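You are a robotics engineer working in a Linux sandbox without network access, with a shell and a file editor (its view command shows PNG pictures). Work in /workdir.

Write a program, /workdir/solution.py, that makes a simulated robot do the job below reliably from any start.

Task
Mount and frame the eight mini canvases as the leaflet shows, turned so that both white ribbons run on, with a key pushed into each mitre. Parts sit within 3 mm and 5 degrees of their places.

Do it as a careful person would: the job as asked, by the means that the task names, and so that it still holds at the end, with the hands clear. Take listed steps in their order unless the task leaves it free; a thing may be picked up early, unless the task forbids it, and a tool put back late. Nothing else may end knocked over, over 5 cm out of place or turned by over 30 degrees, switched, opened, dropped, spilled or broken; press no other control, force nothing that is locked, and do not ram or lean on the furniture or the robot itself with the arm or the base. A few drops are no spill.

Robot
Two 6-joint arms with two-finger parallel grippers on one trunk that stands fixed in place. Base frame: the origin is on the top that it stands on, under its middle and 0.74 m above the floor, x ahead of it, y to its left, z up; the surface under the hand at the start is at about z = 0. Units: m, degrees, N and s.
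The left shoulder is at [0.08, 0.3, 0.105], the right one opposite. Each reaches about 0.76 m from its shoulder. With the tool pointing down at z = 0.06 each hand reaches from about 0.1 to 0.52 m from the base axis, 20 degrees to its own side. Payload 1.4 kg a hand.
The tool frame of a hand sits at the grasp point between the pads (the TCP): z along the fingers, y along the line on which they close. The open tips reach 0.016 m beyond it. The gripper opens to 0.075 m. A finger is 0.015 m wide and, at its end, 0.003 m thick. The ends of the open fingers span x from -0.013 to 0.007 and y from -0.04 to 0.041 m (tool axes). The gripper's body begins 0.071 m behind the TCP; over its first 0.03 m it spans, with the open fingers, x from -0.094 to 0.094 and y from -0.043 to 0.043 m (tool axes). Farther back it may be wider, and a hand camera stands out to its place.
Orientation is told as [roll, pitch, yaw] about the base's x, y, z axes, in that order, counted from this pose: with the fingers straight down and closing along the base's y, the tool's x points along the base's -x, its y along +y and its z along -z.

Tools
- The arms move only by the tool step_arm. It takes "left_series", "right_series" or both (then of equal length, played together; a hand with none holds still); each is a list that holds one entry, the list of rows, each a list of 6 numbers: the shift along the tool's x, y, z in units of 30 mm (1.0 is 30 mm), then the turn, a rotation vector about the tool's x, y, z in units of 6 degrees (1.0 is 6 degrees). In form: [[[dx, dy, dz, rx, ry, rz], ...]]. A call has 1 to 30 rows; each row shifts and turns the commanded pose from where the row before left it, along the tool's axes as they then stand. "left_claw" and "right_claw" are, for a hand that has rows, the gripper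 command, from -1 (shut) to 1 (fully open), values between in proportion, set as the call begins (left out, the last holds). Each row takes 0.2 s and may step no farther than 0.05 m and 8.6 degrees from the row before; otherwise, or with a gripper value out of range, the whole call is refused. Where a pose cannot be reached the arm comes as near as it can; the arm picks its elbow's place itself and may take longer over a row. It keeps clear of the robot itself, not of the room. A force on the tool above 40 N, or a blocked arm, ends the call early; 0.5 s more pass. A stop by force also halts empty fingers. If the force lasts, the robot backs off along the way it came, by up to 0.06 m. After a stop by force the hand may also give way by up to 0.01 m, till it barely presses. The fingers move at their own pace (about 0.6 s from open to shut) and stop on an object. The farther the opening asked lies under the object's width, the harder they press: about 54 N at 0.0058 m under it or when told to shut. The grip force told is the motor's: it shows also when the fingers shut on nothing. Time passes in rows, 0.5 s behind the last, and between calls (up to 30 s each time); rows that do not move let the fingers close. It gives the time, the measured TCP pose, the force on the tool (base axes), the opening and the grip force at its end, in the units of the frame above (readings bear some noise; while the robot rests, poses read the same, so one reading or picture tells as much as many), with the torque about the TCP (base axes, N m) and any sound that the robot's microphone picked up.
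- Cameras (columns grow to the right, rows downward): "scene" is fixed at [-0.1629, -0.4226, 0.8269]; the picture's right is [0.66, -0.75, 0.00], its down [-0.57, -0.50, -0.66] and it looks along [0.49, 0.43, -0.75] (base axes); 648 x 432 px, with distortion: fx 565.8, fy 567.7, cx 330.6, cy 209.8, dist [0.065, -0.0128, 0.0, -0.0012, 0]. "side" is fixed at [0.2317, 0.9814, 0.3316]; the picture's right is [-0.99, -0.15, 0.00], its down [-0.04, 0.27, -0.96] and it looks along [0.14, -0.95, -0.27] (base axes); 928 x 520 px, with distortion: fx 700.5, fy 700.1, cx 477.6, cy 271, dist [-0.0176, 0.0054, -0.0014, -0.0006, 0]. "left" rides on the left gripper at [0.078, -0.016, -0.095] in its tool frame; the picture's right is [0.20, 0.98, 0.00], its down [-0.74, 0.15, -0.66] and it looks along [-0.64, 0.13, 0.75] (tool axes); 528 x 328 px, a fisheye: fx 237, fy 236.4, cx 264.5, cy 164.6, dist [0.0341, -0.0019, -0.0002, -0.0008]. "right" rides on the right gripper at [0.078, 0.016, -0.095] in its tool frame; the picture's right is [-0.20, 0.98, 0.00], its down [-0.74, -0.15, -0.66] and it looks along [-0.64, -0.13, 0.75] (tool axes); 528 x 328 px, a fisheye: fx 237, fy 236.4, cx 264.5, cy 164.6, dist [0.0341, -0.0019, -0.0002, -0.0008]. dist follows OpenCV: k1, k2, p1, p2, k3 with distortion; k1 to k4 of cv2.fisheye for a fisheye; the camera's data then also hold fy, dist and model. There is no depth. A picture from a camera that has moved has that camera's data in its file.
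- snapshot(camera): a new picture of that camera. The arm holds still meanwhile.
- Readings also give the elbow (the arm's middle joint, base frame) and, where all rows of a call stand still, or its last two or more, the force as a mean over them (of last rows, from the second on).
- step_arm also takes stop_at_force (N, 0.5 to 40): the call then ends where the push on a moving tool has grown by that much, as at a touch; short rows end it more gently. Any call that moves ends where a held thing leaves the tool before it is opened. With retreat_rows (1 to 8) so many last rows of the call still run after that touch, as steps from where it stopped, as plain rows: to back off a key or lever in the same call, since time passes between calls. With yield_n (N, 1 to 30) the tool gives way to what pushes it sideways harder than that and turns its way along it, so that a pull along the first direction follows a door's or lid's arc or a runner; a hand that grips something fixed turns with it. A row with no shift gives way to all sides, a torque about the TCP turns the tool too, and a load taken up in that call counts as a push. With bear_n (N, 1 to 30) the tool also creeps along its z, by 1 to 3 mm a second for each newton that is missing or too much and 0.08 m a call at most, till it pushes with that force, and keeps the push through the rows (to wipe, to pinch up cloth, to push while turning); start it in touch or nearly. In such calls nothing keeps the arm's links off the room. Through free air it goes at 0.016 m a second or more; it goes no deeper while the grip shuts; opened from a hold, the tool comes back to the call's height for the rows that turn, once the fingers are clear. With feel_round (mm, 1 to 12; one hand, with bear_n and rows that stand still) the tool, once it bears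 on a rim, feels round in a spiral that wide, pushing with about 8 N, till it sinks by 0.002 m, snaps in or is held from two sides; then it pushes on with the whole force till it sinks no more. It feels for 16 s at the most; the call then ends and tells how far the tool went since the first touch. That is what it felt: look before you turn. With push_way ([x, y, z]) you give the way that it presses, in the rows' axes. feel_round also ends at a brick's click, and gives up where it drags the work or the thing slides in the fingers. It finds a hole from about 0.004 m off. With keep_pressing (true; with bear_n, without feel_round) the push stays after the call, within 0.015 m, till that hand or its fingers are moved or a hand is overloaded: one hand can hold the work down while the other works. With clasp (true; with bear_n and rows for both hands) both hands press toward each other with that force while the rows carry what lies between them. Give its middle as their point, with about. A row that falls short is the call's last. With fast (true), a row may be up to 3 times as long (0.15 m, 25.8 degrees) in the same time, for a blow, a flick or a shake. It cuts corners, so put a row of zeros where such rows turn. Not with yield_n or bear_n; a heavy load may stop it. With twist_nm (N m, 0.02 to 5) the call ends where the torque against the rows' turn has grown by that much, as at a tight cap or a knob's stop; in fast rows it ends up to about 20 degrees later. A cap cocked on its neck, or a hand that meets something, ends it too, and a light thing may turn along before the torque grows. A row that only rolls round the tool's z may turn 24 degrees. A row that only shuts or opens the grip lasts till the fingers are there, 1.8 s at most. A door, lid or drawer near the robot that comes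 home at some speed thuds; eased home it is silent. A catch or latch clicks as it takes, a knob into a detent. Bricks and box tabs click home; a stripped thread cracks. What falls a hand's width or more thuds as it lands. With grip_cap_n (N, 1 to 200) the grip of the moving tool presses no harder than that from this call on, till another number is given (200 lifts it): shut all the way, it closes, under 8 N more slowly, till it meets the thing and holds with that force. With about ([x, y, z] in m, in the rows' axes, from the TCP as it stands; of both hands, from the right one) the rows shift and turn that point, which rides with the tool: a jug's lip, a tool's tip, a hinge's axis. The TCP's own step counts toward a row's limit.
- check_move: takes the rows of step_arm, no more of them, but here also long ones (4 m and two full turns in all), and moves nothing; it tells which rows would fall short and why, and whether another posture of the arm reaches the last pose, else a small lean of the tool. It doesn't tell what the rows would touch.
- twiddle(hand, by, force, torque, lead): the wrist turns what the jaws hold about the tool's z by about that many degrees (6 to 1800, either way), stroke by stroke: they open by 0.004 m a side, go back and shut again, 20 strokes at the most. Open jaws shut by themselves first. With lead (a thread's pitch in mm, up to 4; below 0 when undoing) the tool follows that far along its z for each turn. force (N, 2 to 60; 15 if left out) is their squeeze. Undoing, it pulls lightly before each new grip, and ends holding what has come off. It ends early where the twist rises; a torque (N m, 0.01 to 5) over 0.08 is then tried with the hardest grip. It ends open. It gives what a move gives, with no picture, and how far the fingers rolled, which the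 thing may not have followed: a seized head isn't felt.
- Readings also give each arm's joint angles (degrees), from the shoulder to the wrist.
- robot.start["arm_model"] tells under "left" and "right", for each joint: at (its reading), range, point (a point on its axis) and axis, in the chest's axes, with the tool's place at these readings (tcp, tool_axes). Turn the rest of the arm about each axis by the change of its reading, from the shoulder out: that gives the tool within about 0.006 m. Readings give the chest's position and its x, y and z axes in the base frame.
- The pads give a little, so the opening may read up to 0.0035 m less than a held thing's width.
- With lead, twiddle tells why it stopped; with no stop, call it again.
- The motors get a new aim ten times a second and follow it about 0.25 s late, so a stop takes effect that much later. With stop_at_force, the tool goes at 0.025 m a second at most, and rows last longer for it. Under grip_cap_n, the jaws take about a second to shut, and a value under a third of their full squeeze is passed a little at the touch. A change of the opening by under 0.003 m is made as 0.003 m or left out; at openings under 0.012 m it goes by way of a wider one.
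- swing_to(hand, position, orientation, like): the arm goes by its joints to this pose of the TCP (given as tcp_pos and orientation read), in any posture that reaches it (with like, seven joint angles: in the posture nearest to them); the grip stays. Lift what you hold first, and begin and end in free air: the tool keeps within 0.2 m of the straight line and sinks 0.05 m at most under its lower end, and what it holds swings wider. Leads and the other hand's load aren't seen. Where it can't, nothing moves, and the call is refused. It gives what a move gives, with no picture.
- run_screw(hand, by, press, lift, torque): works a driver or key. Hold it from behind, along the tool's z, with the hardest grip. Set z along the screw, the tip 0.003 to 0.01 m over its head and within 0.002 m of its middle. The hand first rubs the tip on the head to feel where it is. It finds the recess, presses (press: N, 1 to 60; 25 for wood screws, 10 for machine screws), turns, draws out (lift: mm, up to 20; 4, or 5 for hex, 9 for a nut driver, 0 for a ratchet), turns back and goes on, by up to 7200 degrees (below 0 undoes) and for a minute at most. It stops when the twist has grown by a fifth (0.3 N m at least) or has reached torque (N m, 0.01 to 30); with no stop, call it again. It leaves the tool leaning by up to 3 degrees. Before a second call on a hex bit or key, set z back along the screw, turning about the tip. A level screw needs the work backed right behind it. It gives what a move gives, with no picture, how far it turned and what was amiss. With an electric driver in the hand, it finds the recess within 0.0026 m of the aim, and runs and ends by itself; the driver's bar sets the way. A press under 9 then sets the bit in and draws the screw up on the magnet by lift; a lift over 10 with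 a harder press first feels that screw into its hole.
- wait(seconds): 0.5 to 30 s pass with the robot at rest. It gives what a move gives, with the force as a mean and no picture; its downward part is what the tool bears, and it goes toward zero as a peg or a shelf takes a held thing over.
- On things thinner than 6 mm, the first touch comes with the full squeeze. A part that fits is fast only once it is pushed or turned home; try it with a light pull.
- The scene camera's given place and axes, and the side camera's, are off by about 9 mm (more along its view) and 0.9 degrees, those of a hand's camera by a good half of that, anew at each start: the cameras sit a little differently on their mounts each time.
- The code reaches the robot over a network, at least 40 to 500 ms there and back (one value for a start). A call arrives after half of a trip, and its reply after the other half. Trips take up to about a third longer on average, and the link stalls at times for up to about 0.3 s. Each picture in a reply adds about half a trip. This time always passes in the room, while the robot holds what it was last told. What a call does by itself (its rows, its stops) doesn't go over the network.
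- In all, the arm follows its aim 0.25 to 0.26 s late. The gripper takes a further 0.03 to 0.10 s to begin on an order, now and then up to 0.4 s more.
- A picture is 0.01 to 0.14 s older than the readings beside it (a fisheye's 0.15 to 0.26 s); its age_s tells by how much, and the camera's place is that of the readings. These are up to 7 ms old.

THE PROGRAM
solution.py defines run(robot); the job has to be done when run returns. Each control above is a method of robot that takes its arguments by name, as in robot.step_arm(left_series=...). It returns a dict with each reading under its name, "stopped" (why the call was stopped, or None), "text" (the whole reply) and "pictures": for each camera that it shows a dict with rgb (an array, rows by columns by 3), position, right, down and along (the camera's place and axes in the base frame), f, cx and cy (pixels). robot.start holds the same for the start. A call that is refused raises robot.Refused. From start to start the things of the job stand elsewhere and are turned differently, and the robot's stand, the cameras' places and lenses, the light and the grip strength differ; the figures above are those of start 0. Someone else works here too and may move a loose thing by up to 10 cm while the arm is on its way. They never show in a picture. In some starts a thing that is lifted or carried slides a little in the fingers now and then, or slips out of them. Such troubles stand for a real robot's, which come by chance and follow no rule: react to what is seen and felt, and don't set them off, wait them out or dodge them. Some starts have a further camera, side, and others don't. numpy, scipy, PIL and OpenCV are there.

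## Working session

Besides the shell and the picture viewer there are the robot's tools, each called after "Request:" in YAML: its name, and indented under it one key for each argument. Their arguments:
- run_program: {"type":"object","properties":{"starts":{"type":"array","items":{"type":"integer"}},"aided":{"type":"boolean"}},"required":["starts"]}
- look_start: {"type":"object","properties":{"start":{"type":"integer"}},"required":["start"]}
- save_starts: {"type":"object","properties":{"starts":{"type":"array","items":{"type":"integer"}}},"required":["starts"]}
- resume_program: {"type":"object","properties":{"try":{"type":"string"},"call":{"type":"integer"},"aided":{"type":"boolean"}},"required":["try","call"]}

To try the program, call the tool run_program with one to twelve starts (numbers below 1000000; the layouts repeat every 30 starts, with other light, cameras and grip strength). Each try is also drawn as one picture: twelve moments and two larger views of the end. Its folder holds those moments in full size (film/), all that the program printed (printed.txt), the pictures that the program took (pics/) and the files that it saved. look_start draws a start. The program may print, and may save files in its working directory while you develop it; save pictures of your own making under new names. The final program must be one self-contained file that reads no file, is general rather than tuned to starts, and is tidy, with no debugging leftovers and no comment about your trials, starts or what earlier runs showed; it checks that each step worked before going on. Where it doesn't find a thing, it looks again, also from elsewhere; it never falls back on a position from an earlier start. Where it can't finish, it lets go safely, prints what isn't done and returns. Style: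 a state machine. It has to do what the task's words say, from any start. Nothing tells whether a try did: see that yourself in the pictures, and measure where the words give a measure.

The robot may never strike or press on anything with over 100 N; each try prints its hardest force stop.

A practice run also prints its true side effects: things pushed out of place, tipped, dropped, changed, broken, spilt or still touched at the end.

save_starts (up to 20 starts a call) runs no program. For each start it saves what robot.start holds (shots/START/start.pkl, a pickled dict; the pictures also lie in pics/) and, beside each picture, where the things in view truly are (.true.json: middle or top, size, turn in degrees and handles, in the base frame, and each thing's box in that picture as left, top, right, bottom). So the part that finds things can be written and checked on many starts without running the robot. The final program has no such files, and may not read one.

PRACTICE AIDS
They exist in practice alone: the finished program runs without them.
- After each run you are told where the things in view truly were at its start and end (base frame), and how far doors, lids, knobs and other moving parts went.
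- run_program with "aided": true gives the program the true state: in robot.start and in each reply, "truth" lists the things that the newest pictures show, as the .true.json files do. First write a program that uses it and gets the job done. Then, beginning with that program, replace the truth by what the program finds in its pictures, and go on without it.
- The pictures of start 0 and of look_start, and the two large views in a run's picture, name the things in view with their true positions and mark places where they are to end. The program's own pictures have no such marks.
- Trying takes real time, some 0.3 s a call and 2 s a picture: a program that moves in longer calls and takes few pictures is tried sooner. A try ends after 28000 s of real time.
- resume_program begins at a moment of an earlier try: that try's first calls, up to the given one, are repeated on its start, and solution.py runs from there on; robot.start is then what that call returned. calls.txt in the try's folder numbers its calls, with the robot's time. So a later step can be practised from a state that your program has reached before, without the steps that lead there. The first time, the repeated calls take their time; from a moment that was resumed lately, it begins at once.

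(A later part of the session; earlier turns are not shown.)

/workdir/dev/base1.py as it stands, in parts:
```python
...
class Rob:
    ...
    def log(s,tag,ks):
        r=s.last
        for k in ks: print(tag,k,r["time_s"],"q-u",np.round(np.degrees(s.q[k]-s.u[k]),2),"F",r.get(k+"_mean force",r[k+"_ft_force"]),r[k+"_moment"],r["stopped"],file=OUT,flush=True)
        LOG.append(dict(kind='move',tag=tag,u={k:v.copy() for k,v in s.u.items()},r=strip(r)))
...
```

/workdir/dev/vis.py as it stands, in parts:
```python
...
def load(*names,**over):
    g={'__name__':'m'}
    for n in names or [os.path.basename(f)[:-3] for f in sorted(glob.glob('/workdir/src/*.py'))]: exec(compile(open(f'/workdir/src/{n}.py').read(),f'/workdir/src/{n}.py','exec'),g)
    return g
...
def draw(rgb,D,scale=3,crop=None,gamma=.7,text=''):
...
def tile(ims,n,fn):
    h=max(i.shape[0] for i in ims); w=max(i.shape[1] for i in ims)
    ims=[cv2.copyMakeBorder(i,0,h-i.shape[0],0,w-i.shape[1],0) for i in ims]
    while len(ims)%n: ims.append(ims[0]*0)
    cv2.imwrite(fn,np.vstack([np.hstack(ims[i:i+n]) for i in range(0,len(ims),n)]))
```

View /workdir/v/a.png

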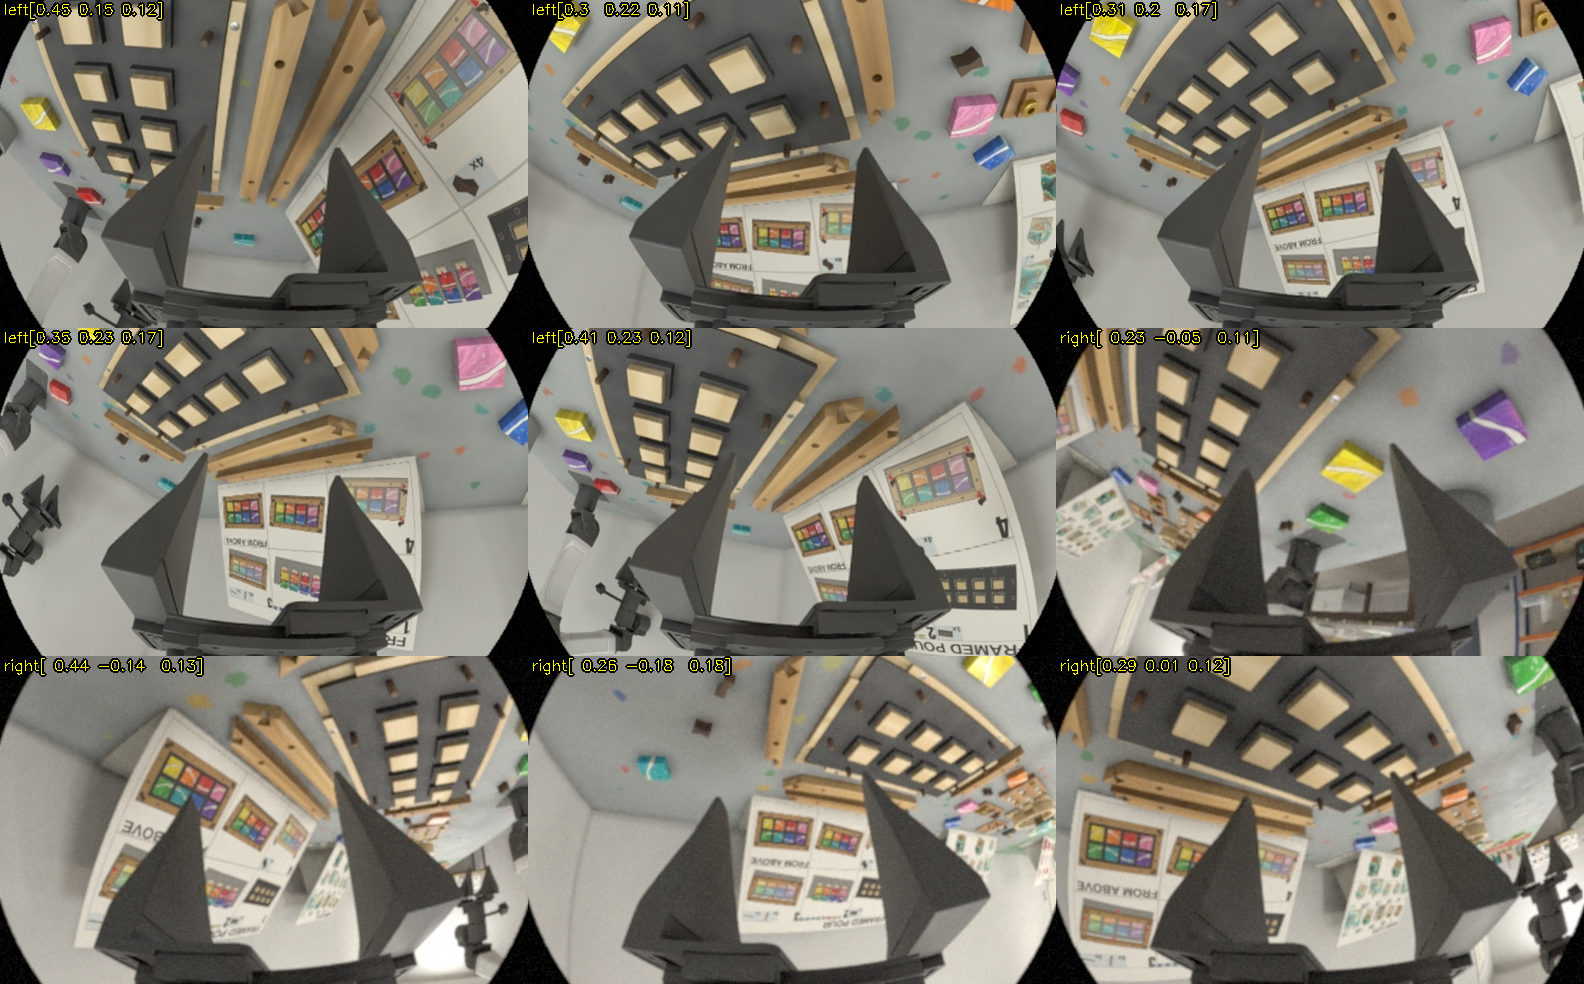

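```bash
cd /workdir && cat > dev/q2.py <<'E'
import pickle,glob
for f in sorted(glob.glob('runs/00[4-8]*/log.pkl')):
    try: L=pickle.load(open(f,'rb'))
    except Exception as e: print(f,e); continue
    for i,e in enumerate(L):
        def walk(x,d=0):
            if isinstance(x,dict):
                for k,v in x.items():
                    if isinstance(k,str) and 'leant' in k: return (k,v,x.get('time_s'),x.get('right_joint angles'),x.get('left_joint angles'),x.get('right_tcp_pos'),x.get('left_tcp_pos'))
                    if k!='prev':
                        r=walk(v,d+1)
                        if r: return r
            elif isinstance(x,(list,tuple)) and d<2:
                for v in x:
                    r=walk(v,d+1)
                    if r: return r
        r=walk(e)
        if r: print(f,i,r)
E
python dev/q2.py; grep -h -i "leant" runs/*/calls.txt runs/*/printed.txt | head; ls runs/006_start0 runs/006_start0/film | head -40; sed -n 1,40p runs/006_start0/calls.txt | cut -c1-200
```

```text
runs/006_start0/log.pkl 1 ('the right forearm leant on something, up to 17 N', '', 6.2, [-44.9, -12.6, 0.0, 108.2, 75.4, 84.7, -0.5], [-71.7, -7.0, 0.0, 104.4, 74.1, 90.5, -1.5], [0.2167, -0.4349, 0.1549], [0.1296, 0.5196, 0.1506])
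runs/006_start0/log.pkl 2 ('the right forearm leant on something, up to 10 N', '', 7.5, [-44.9, -12.6, 0.0, 108.2, 75.4, 84.7, -0.5], [-71.7, -7.2, 0.0, 104.6, 74.0, 90.5, -1.5], [0.2167, -0.4349, 0.1548], [0.1295, 0.5193, 0.1504])
runs/006_start0/log.pkl 5 ('the right forearm leant on something, up to 16 N', '', 9.3, [-44.9, -12.6, 0.0, 108.2, 75.4, 89.0, 0.1], [-71.8, -7.2, 0.0, 104.7, 74.0, 90.5, -1.5], [0.2084, -0.4435, 0.1545], [0.1295, 0.5192, 0.1503])
runs/006_start0/log.pkl 8 ('the right forearm leant on something, up to 17 N', '', 11.1, [-44.9, -12.7, 0.0, 108.2, 75.4, 89.0, 0.1], [-71.8, -7.2, 0.0, 104.7, 74.0, 90.4, -1.7], [0.2083, -0.4435, 0.1544], [0.1294, 0.5192, 0.1502])
runs/006_start0/log.pkl 11 ('the right forearm leant on something, up to 16 N', '', 12.8, [-44.9, -12.7, 0.0, 108.3, 75.4, 89.0, 0.1], [-71.8, -7.2, 0.0, 104.7, 74.0, 90.4, -1.7], [0.2081, -0.4436, 0.1544], [0.1293, 0.5191, 0.1501])
runs/006_start0/log.pkl 14 ('the right forearm leant on something, up to 16 N', '', 14.6, [-45.0, -12.7, 0.0, 108.3, 75.4, 89.1, 0.1], [-71.8, -7.2, 0.0, 104.7, 74.0, 90.4, -1.7], [0.2079, -0.4437, 0.1544], [0.1292, 0.5191, 0.1501])
runs/006_start0/log.pkl 17 ('the right forearm leant on something, up to 16 N', '', 17.0, [-45.7, -13.4, 0.0, 108.3, 75.9, 85.1, -0.2], [-71.8, -7.2, 0.0, 104.8, 74.0, 90.4, -1.7], [0.2117, -0.4355, 0.1572], [0.1294, 0.5188, 0.1501])
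runs/006_start0/log.pkl 24 ('the right forearm leant on something, up to 4 N', '', 20.0, [-45.7, -13.4, 0.0, 108.3, 75.9, 85.1, -0.2], [-71.9, -7.2, 0.0, 104.8, 73.9, 90.4, -1.7], [0.2117, -0.4355, 0.1572], [0.1293, 0.5187, 0.15])
runs/006_start0/log.pkl 26 ('the right forearm leant on something, up to 9 N', '', 24.6, [-45.7, -13.4, 0.0, 108.3, 76.0, 85.1, -0.2], [-62.4, 32.8, 0.0, 60.3, 85.3, 90.7, -71.9], [0.2116, -0.4354, 0.1571], [0.2082, 0.678, 0.1337])
runs/006_start0/log.pkl 28 ('the right forearm leant on something, up to 9 N', '', 28.1, [-45.7, -13.4, 0.0, 108.3, 76.0, 85.1, -0.2], [-62.4, 33.2, 0.0, 59.4, 85.9, 90.6, -28.8], [0.2115, -0.4354, 0.1571], [0.2157, 0.6471, 0.1338])
runs/006_start0/log.pkl 30 ('the right forearm leant on something, up to 8 N', '', 31.5, [-45.8, -13.4, 0.0, 108.3, 76.0, 85.1, -0.2], [-62.4, 33.2, 0.0, 59.4, 85.9, 90.5, 16.1], [0.2115, -0.4354, 0.1571], [0.244, 0.6287, 0.1335])
runs/006_start0/log.pkl 32 ('the right forearm leant on something, up to 8 N', '', 34.9, [-45.8, -13.4, 0.0, 108.4, 75.9, 85.1, -0.2], [-62.3, 33.2, 0.0, 59.3, 85.8, 90.5, 61.0], [0.2114, -0.4353, 0.1571], [0.2774, 0.6351, 0.134])
runs/006_start0/log.pkl 34 ('the right forearm leant on something, up to 9 N', '', 37.1, [-45.8, -13.4, 0.0, 108.4, 75.9, 85.1, -0.2], [-62.3, 33.3, 0.0, 59.3, 86.0, 90.5, 81.1], [0.2114, -0.4353, 0.157], [0.2882, 0.6445, 0.134])
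runs/006_start0/log.pkl 36 ('the right forearm leant on something, up to 10 N', '', 42.4, [-45.8, -13.4, 0.0, 108.4, 75.9, 85.1, -0.2], [-71.6, -7.1, 0.0, 104.7, 74.1, 90.3, -0.6], [0.2113, -0.4353, 0.157], [0.1313, 0.5181, 0.1497])
runs/006_start0/log.pkl 37 ('the right forearm leant on something, up to 11 N', '', 46.8, [-45.8, -13.4, 0.0, 108.4, 75.9, 85.1, -0.2], [-0.7, -5.3, 0.0, 103.5, 74.0, 89.4, -0.2], [0.2112, -0.4353, 0.157], [0.2957, 0.3009, 0.1483])
runs/006_start0/log.pkl 38 ('the right forearm leant on something, up to 11 N', '', 51.0, [-45.8, -13.4, 0.0, 108.4, 75.9, 85.1, -0.2], [22.0, 31.9, 0.0, 64.1, 76.0, 78.0, -62.4], [0.2112, -0.4353, 0.1569], [0.4538, 0.1451, 0.1182])
runs/006_start0/log.pkl 40 ('the right forearm leant on something, up to 11 N', '', 55.1, [-45.8, -13.5, 0.0, 108.4, 75.9, 85.1, -0.2], [49.1, -18.8, 0.0, 113.5, 72.7, 82.8, -83.8], [0.211, -0.435, 0.1567], [0.2293, 0.1391, 0.1548])
runs/006_start0/log.pkl 42 ('the right forearm leant on something, up to 11 N', '', 59.7, [-45.8, -13.5, 0.0, 108.4, 75.9, 85.1, -0.2], [26.2, -13.4, 0.0, 118.7, 50.5, 81.4, -20.5], [0.2109, -0.435, 0.1567], [0.3, 0.1714, 0.1185])
runs/006_start0/log.pkl 44 ('the right forearm leant on something, up to 12 N', '', 62.3, [-45.8, -13.5, 0.0, 108.4, 76.0, 85.1, -0.2], [41.8, 3.5, 0.0, 97.0, 67.4, 92.7, -2.4], [0.2108, -0.435, 0.1566], [0.2867, 0.1101, 0.1391])
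runs/006_start0/log.pkl 46 ('the right forearm leant on something, up to 10 N', '', 65.1, [-45.8, -13.5, 0.0, 108.5, 76.0, 85.1, -0.2], [32.9, 15.1, 0.0, 86.2, 64.3, 86.8, -29.9], [0.2108, -0.435, 0.1566], [0.3722, 0.1128, 0.1278])
runs/006_start0/log.pkl 48 ('the right forearm leant on something, up to 11 N', '', 70.3, [-45.9, -13.5, 0.0, 108.5, 76.0, 85.1, -0.2], [50.2, 16.2, 0.0, 72.1, 77.0, 90.4, 45.8], [0.2106, -0.435, 0.1566], [0.2719, -0.0023, 0.1853])
runs/006_start0/log.pkl 50 ('the right forearm leant on something, up to 11 N', '', 74.6, [-45.9, -13.5, 0.0, 108.5, 76.0, 85.1, -0.2], [17.4, -11.2, 0.0, 116.8, 55.4, 85.5, -10.7], [0.2105, -0.435, 0.1566], [0.3049, 0.218, 0.1142])
runs/006_start0/log.pkl 52 ('the right forearm leant on something, up to 11 N', '', 78.4, [-45.9, -13.5, 0.0, 108.5, 76.0, 85.1, -0.2], [43.3, -1.2, 0.0, 89.4, 80.7, 74.1, -62.6], [0.2105, -0.4352, 0.1566], [0.2617, 0.0989, 0.1925])
runs/006_start0/log.pkl 54 ('the right forearm leant on something, up to 12 N', '', 83.0, [-45.9, -13.5, 0.0, 108.5, 76.0, 85.2, -0.2], [38.0, -4.5, 0.0, 95.0, 70.9, 96.4, 0.6], [0.2105, -0.4352, 0.1566], [0.2916, 0.1423, 0.1853])
runs/006_start0/log.pkl 56 ('the right forearm leant on something, up to 10 N', '', 85.8, [-45.9, -13.5, 0.0, 108.5, 76.0, 85.2, -0.2], [46.3, -4.9, 0.0, 103.1, 60.9, 83.0, -29.5], [0.2104, -0.4352, 0.1566], [0.2678, 0.0846, 0.1533])
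runs/006_start0/log.pkl 58 ('the right forearm leant on something, up to 11 N', '', 89.0, [-45.9, -13.5, 0.0, 108.5, 76.0, 85.2, -0.2], [26.7, 21.3, 0.0, 77.0, 69.0, 73.0, -69.0], [0.2103, -0.4352, 0.1566], [0.4178, 0.1094, 0.1323])
runs/006_start0/log.pkl 60 ('the right forearm leant on something, up to 11 N', '', 93.8, [-45.9, -13.5, 0.0, 108.5, 76.0, 85.2, -0.2], [26.9, -8.8, 0.0, 101.1, 67.2, 90.9, -2.4], [0.2103, -0.4352, 0.1566], [0.3026, 0.1818, 0.1751])
runs/006_start0/log.pkl 62 ('the right forearm leant on something, up to 10 N', '', 96.0, [-45.9, -13.5, 0.0, 108.5, 76.0, 85.2, -0.2], [23.3, -8.7, 0.0, 102.0, 67.1, 89.0, -17.4], [0.2102, -0.4352, 0.1566], [0.3114, 0.2031, 0.1713])
runs/006_start0/log.pkl 64 ('the right forearm leant on something, up to 10 N', '', 98.9, [-45.9, -13.5, 0.0, 108.5, 76.0, 85.2, -0.2], [5.2, 5.6, 0.0, 100.2, 75.3, 84.7, 13.1], [0.2102, -0.4352, 0.1565], [0.3071, 0.2524, 0.1207])
runs/006_start0/log.pkl 66 ('the right forearm leant on something, up to 11 N', '', 101.8, [-45.9, -13.5, 0.0, 108.5, 76.0, 85.2, -0.2], [29.3, -3.3, 0.0, 102.5, 78.7, 95.8, 43.8], [0.2102, -0.4352, 0.1565], [0.2567, 0.1738, 0.1454])
runs/006_start0/log.pkl 68 ('the right forearm leant on something, up to 11 N', '', 105.7, [-45.9, -13.5, 0.0, 108.6, 76.0, 85.2, -0.2], [50.8, -12.9, 0.0, 114.9, 57.7, 86.5, -5.4], [0.2101, -0.4352, 0.1565], [0.2169, 0.0985, 0.1298])
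runs/006_start0/log.pkl 70 ('the right forearm leant on something, up to 11 N', '', 108.9, [-45.9, -13.5, 0.0, 108.6, 76.0, 85.2, -0.2], [41.2, 8.1, 0.0, 103.0, 59.6, 99.4, 31.7], [0.21, -0.4352, 0.1565], [0.2958, 0.0992, 0.0896])
runs/006_start0/log.pkl 72 ('the right forearm leant on something, up to 11 N', '', 113.5, [-45.9, -13.6, 0.0, 108.6, 76.0, 85.2, -0.2], [42.4, 19.7, 0.0, 78.6, 75.3, 77.9, -34.3], [0.2101, -0.4351, 0.1564], [0.312, 0.0554, 0.1328])
runs/006_start0/log.pkl 74 ('the right forearm leant on something, up to 12 N', '', 116.8, [-45.9, -13.6, 0.0, 108.6, 76.0, 85.2, -0.2], [4.8, -1.3, 0.0, 95.9, 69.7, 65.5, -34.3], [0.2101, -0.4351, 0.1564], [0.347, 0.2295, 0.1722])
runs/006_start0/log.pkl 76 ('the right forearm leant on something, up to 12 N', '', 122.2, [-45.9, -13.6, 0.0, 108.6, 76.0, 85.2, -0.2], [38.0, 6.2, 0.0, 89.4, 81.9, 82.1, 47.9], [0.21, -0.4351, 0.1563], [0.2459, 0.0852, 0.168])
runs/006_start0/log.pkl 78 ('the right forearm leant on something, up to 13 N', '', 125.4, [-46.0, -13.6, 0.0, 108.6, 76.0, 85.3, -0.2], [32.9, -27.4, 0.0, 124.6, 71.5, 98.8, 51.2], [0.2099, -0.4351, 0.1563], [0.198, 0.2006, 0.1238])
runs/006_start0/log.pkl 80 ('the right forearm leant on something, up to 12 N', '', 129.4, [-46.0, -13.6, 0.0, 108.6, 76.0, 85.3, -0.1], [47.5, 13.9, 0.0, 74.5, 80.3, 92.1, 41.4], [0.2098, -0.4351, 0.1563], [0.2738, 0.0327, 0.1845])
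runs/006_start0/log.pkl 82 ('the right forearm leant on something, up to 11 N', '', 134.5, [-46.0, -13.6, 0.0, 108.6, 76.0, 85.3, -0.1], [26.7, 1.1, 0.0, 92.9, 72.0, 78.3, -34.0], [0.2097, -0.4351, 0.1563], [0.3206, 0.1581, 0.1682])
runs/006_start0/log.pkl 84 ('the right forearm leant on something, up to 11 N', '', 139.3, [-46.0, -13.6, 0.0, 108.6, 76.0, 85.3, -0.1], [48.8, 11.5, 0.0, 84.9, 78.0, 84.5, -102.7], [0.2097, -0.4351, 0.1563], [0.3144, 0.0497, 0.1544])
runs/006_start0/log.pkl 86 ('the right forearm leant on something, up to 11 N', '', 142.7, [-46.0, -13.6, 0.0, 108.6, 76.0, 85.3, -0.1], [6.3, 9.5, 0.0, 95.7, 61.2, 66.8, -61.5], [0.2096, -0.4351, 0.1563], [0.4067, 0.2316, 0.1191])
runs/006_start0/log.pkl 88 ('the right forearm leant on something, up to 11 N', '', 147.5, [-46.0, -13.6, 0.0, 108.6, 76.0, 85.3, -0.1], [41.7, 23.4, 0.0, 79.4, 72.5, 93.2, 10.1], [0.2093, -0.4352, 0.1561], [0.3251, 0.0663, 0.1082])
runs/006_start0/log.pkl 90 ('the right forearm leant on something, up to 12 N', '', 150.5, [-46.0, -13.6, 0.0, 108.6, 76.1, 85.3, -0.1], [0.5, -2.9, 0.0, 101.0, 73.7, 91.1, 0.7], [0.2093, -0.4352, 0.1561], [0.3086, 0.3007, 0.1496])
runs/006_start0/log.pkl 91 ('the right forearm leant on something, up to 12 N', '', 154.9, [-46.0, -13.6, 0.0, 108.6, 76.1, 85.4, -0.1], [-71.8, -7.2, 0.0, 104.6, 73.5, 90.5, -1.6], [0.2092, -0.4352, 0.1561], [0.1299, 0.5211, 0.1506])
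runs/006_start0/log.pkl 92 ('the right forearm leant on something, up to 8 N', '', 158.2, [-0.2, -5.1, 0.0, 103.6, 74.8, 88.7, -0.8], [-71.8, -7.2, 0.0, 104.8, 73.5, 90.4, -1.7], [0.292, -0.2976, 0.147], [0.1299, 0.5206, 0.1499])
runs/006_start0/log.pkl 146 ('the right forearm leant on something, up to 8 N', '', 257.3, [-44.7, -12.6, 0.0, 108.1, 75.0, 84.2, -0.5], [-72.2, -7.9, 0.0, 105.6, 73.1, 90.2, -1.9], [0.2196, -0.4349, 0.1557], [0.1283, 0.5188, 0.1487])
runs/006_start0:
calls.txt
film
film.png
log.pkl
out.txt
pics
printed.txt
solution.py

runs/006_start0/film:
00_0s.png
01_17s.png
02_31s.png
03_51s.png
04_70s.png
05_94s.png
06_106s.png
07_129s.png
08_158s.png
09_190s.png
10_226s.png
11_257s.png
1 1.6 s step_arm
2 6.2 s step_arm
3 7.5 s step_arm
4 7.6 s snapshot
5 7.8 s snapshot
6 9.3 s step_arm
7 9.4 s snapshot
8 9.6 s snapshot
9 11.1 s step_arm
10 11.2 s snapshot
11 11.4 s snapshot
12 12.8 s step_arm
13 13.0 s snapshot
14 13.2 s snapshot
15 14.6 s step_arm
16 14.8 s snapshot
17 14.9 s snapshot
18 17.0 s step_arm
19 17.1 s snapshot
20 17.3 s snapshot
21 17.5 s snapshot
22 17.7 s snapshot
23 18.8 s step_arm
24 18.9 s snapshot
25 20.0 s step_arm
26 20.1 s snapshot
27 24.6 s step_arm
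28 24.8 s snapshot
29 28.1 s step_arm
30 28.2 s snapshot
31 31.5 s step_arm
32 31.6 s snapshot
33 34.9 s step_arm
34 35.0 s snapshot
35 37.1 s step_arm
36 37.3 s snapshot
37 42.4 s step_arm
38 46.8 s step_arm
39 51.0 s step_arm
40 51.1 s snapshot
```

```bash
cd /workdir && df -h . | tail -1; du -sh runs; ls runs/006_start0/pics | head -8; ls runs/006_start0/pics | wc -l; cat runs/006_start0/pics/$(ls runs/006_start0/pics | grep json | sed -n 6p) | head -c 700; echo
python - <<'E'
import pickle,sys
sys.path.insert(0,'dev')
from vis import *
ims=[]
for s in (2,5,9,16,20,23):
    st=pickle.load(open(f'shots/{s}/start.pkl','rb'))
    ims.append(draw(st['pictures']['scene']['rgb'],[],.8,text=str(s),gamma=.9))
tile(ims,3,'v/a.png')
E
```

```text
/dev/vda        252G  2.2G   79G   3% /
464M	runs
000_left.json
000_left.png
000_right.json
000_right.png
000_scene.json
000_scene.png
000_side.json
000_side.png
154
{"position": [0.1561, -0.3658, 0.2376], "right": [0.8149, 0.5672, 0.1189], "down": [0.3011, -0.5897, 0.7495], "along": [0.4952, -0.575, -0.6513], "f": 237.0, "cx": 264.5, "cy": 164.6, "fy": 236.4, "dist": [0.0341, -0.0019, -0.0002, -0.0008], "model": "fisheye", "age_s": 0.219}
```

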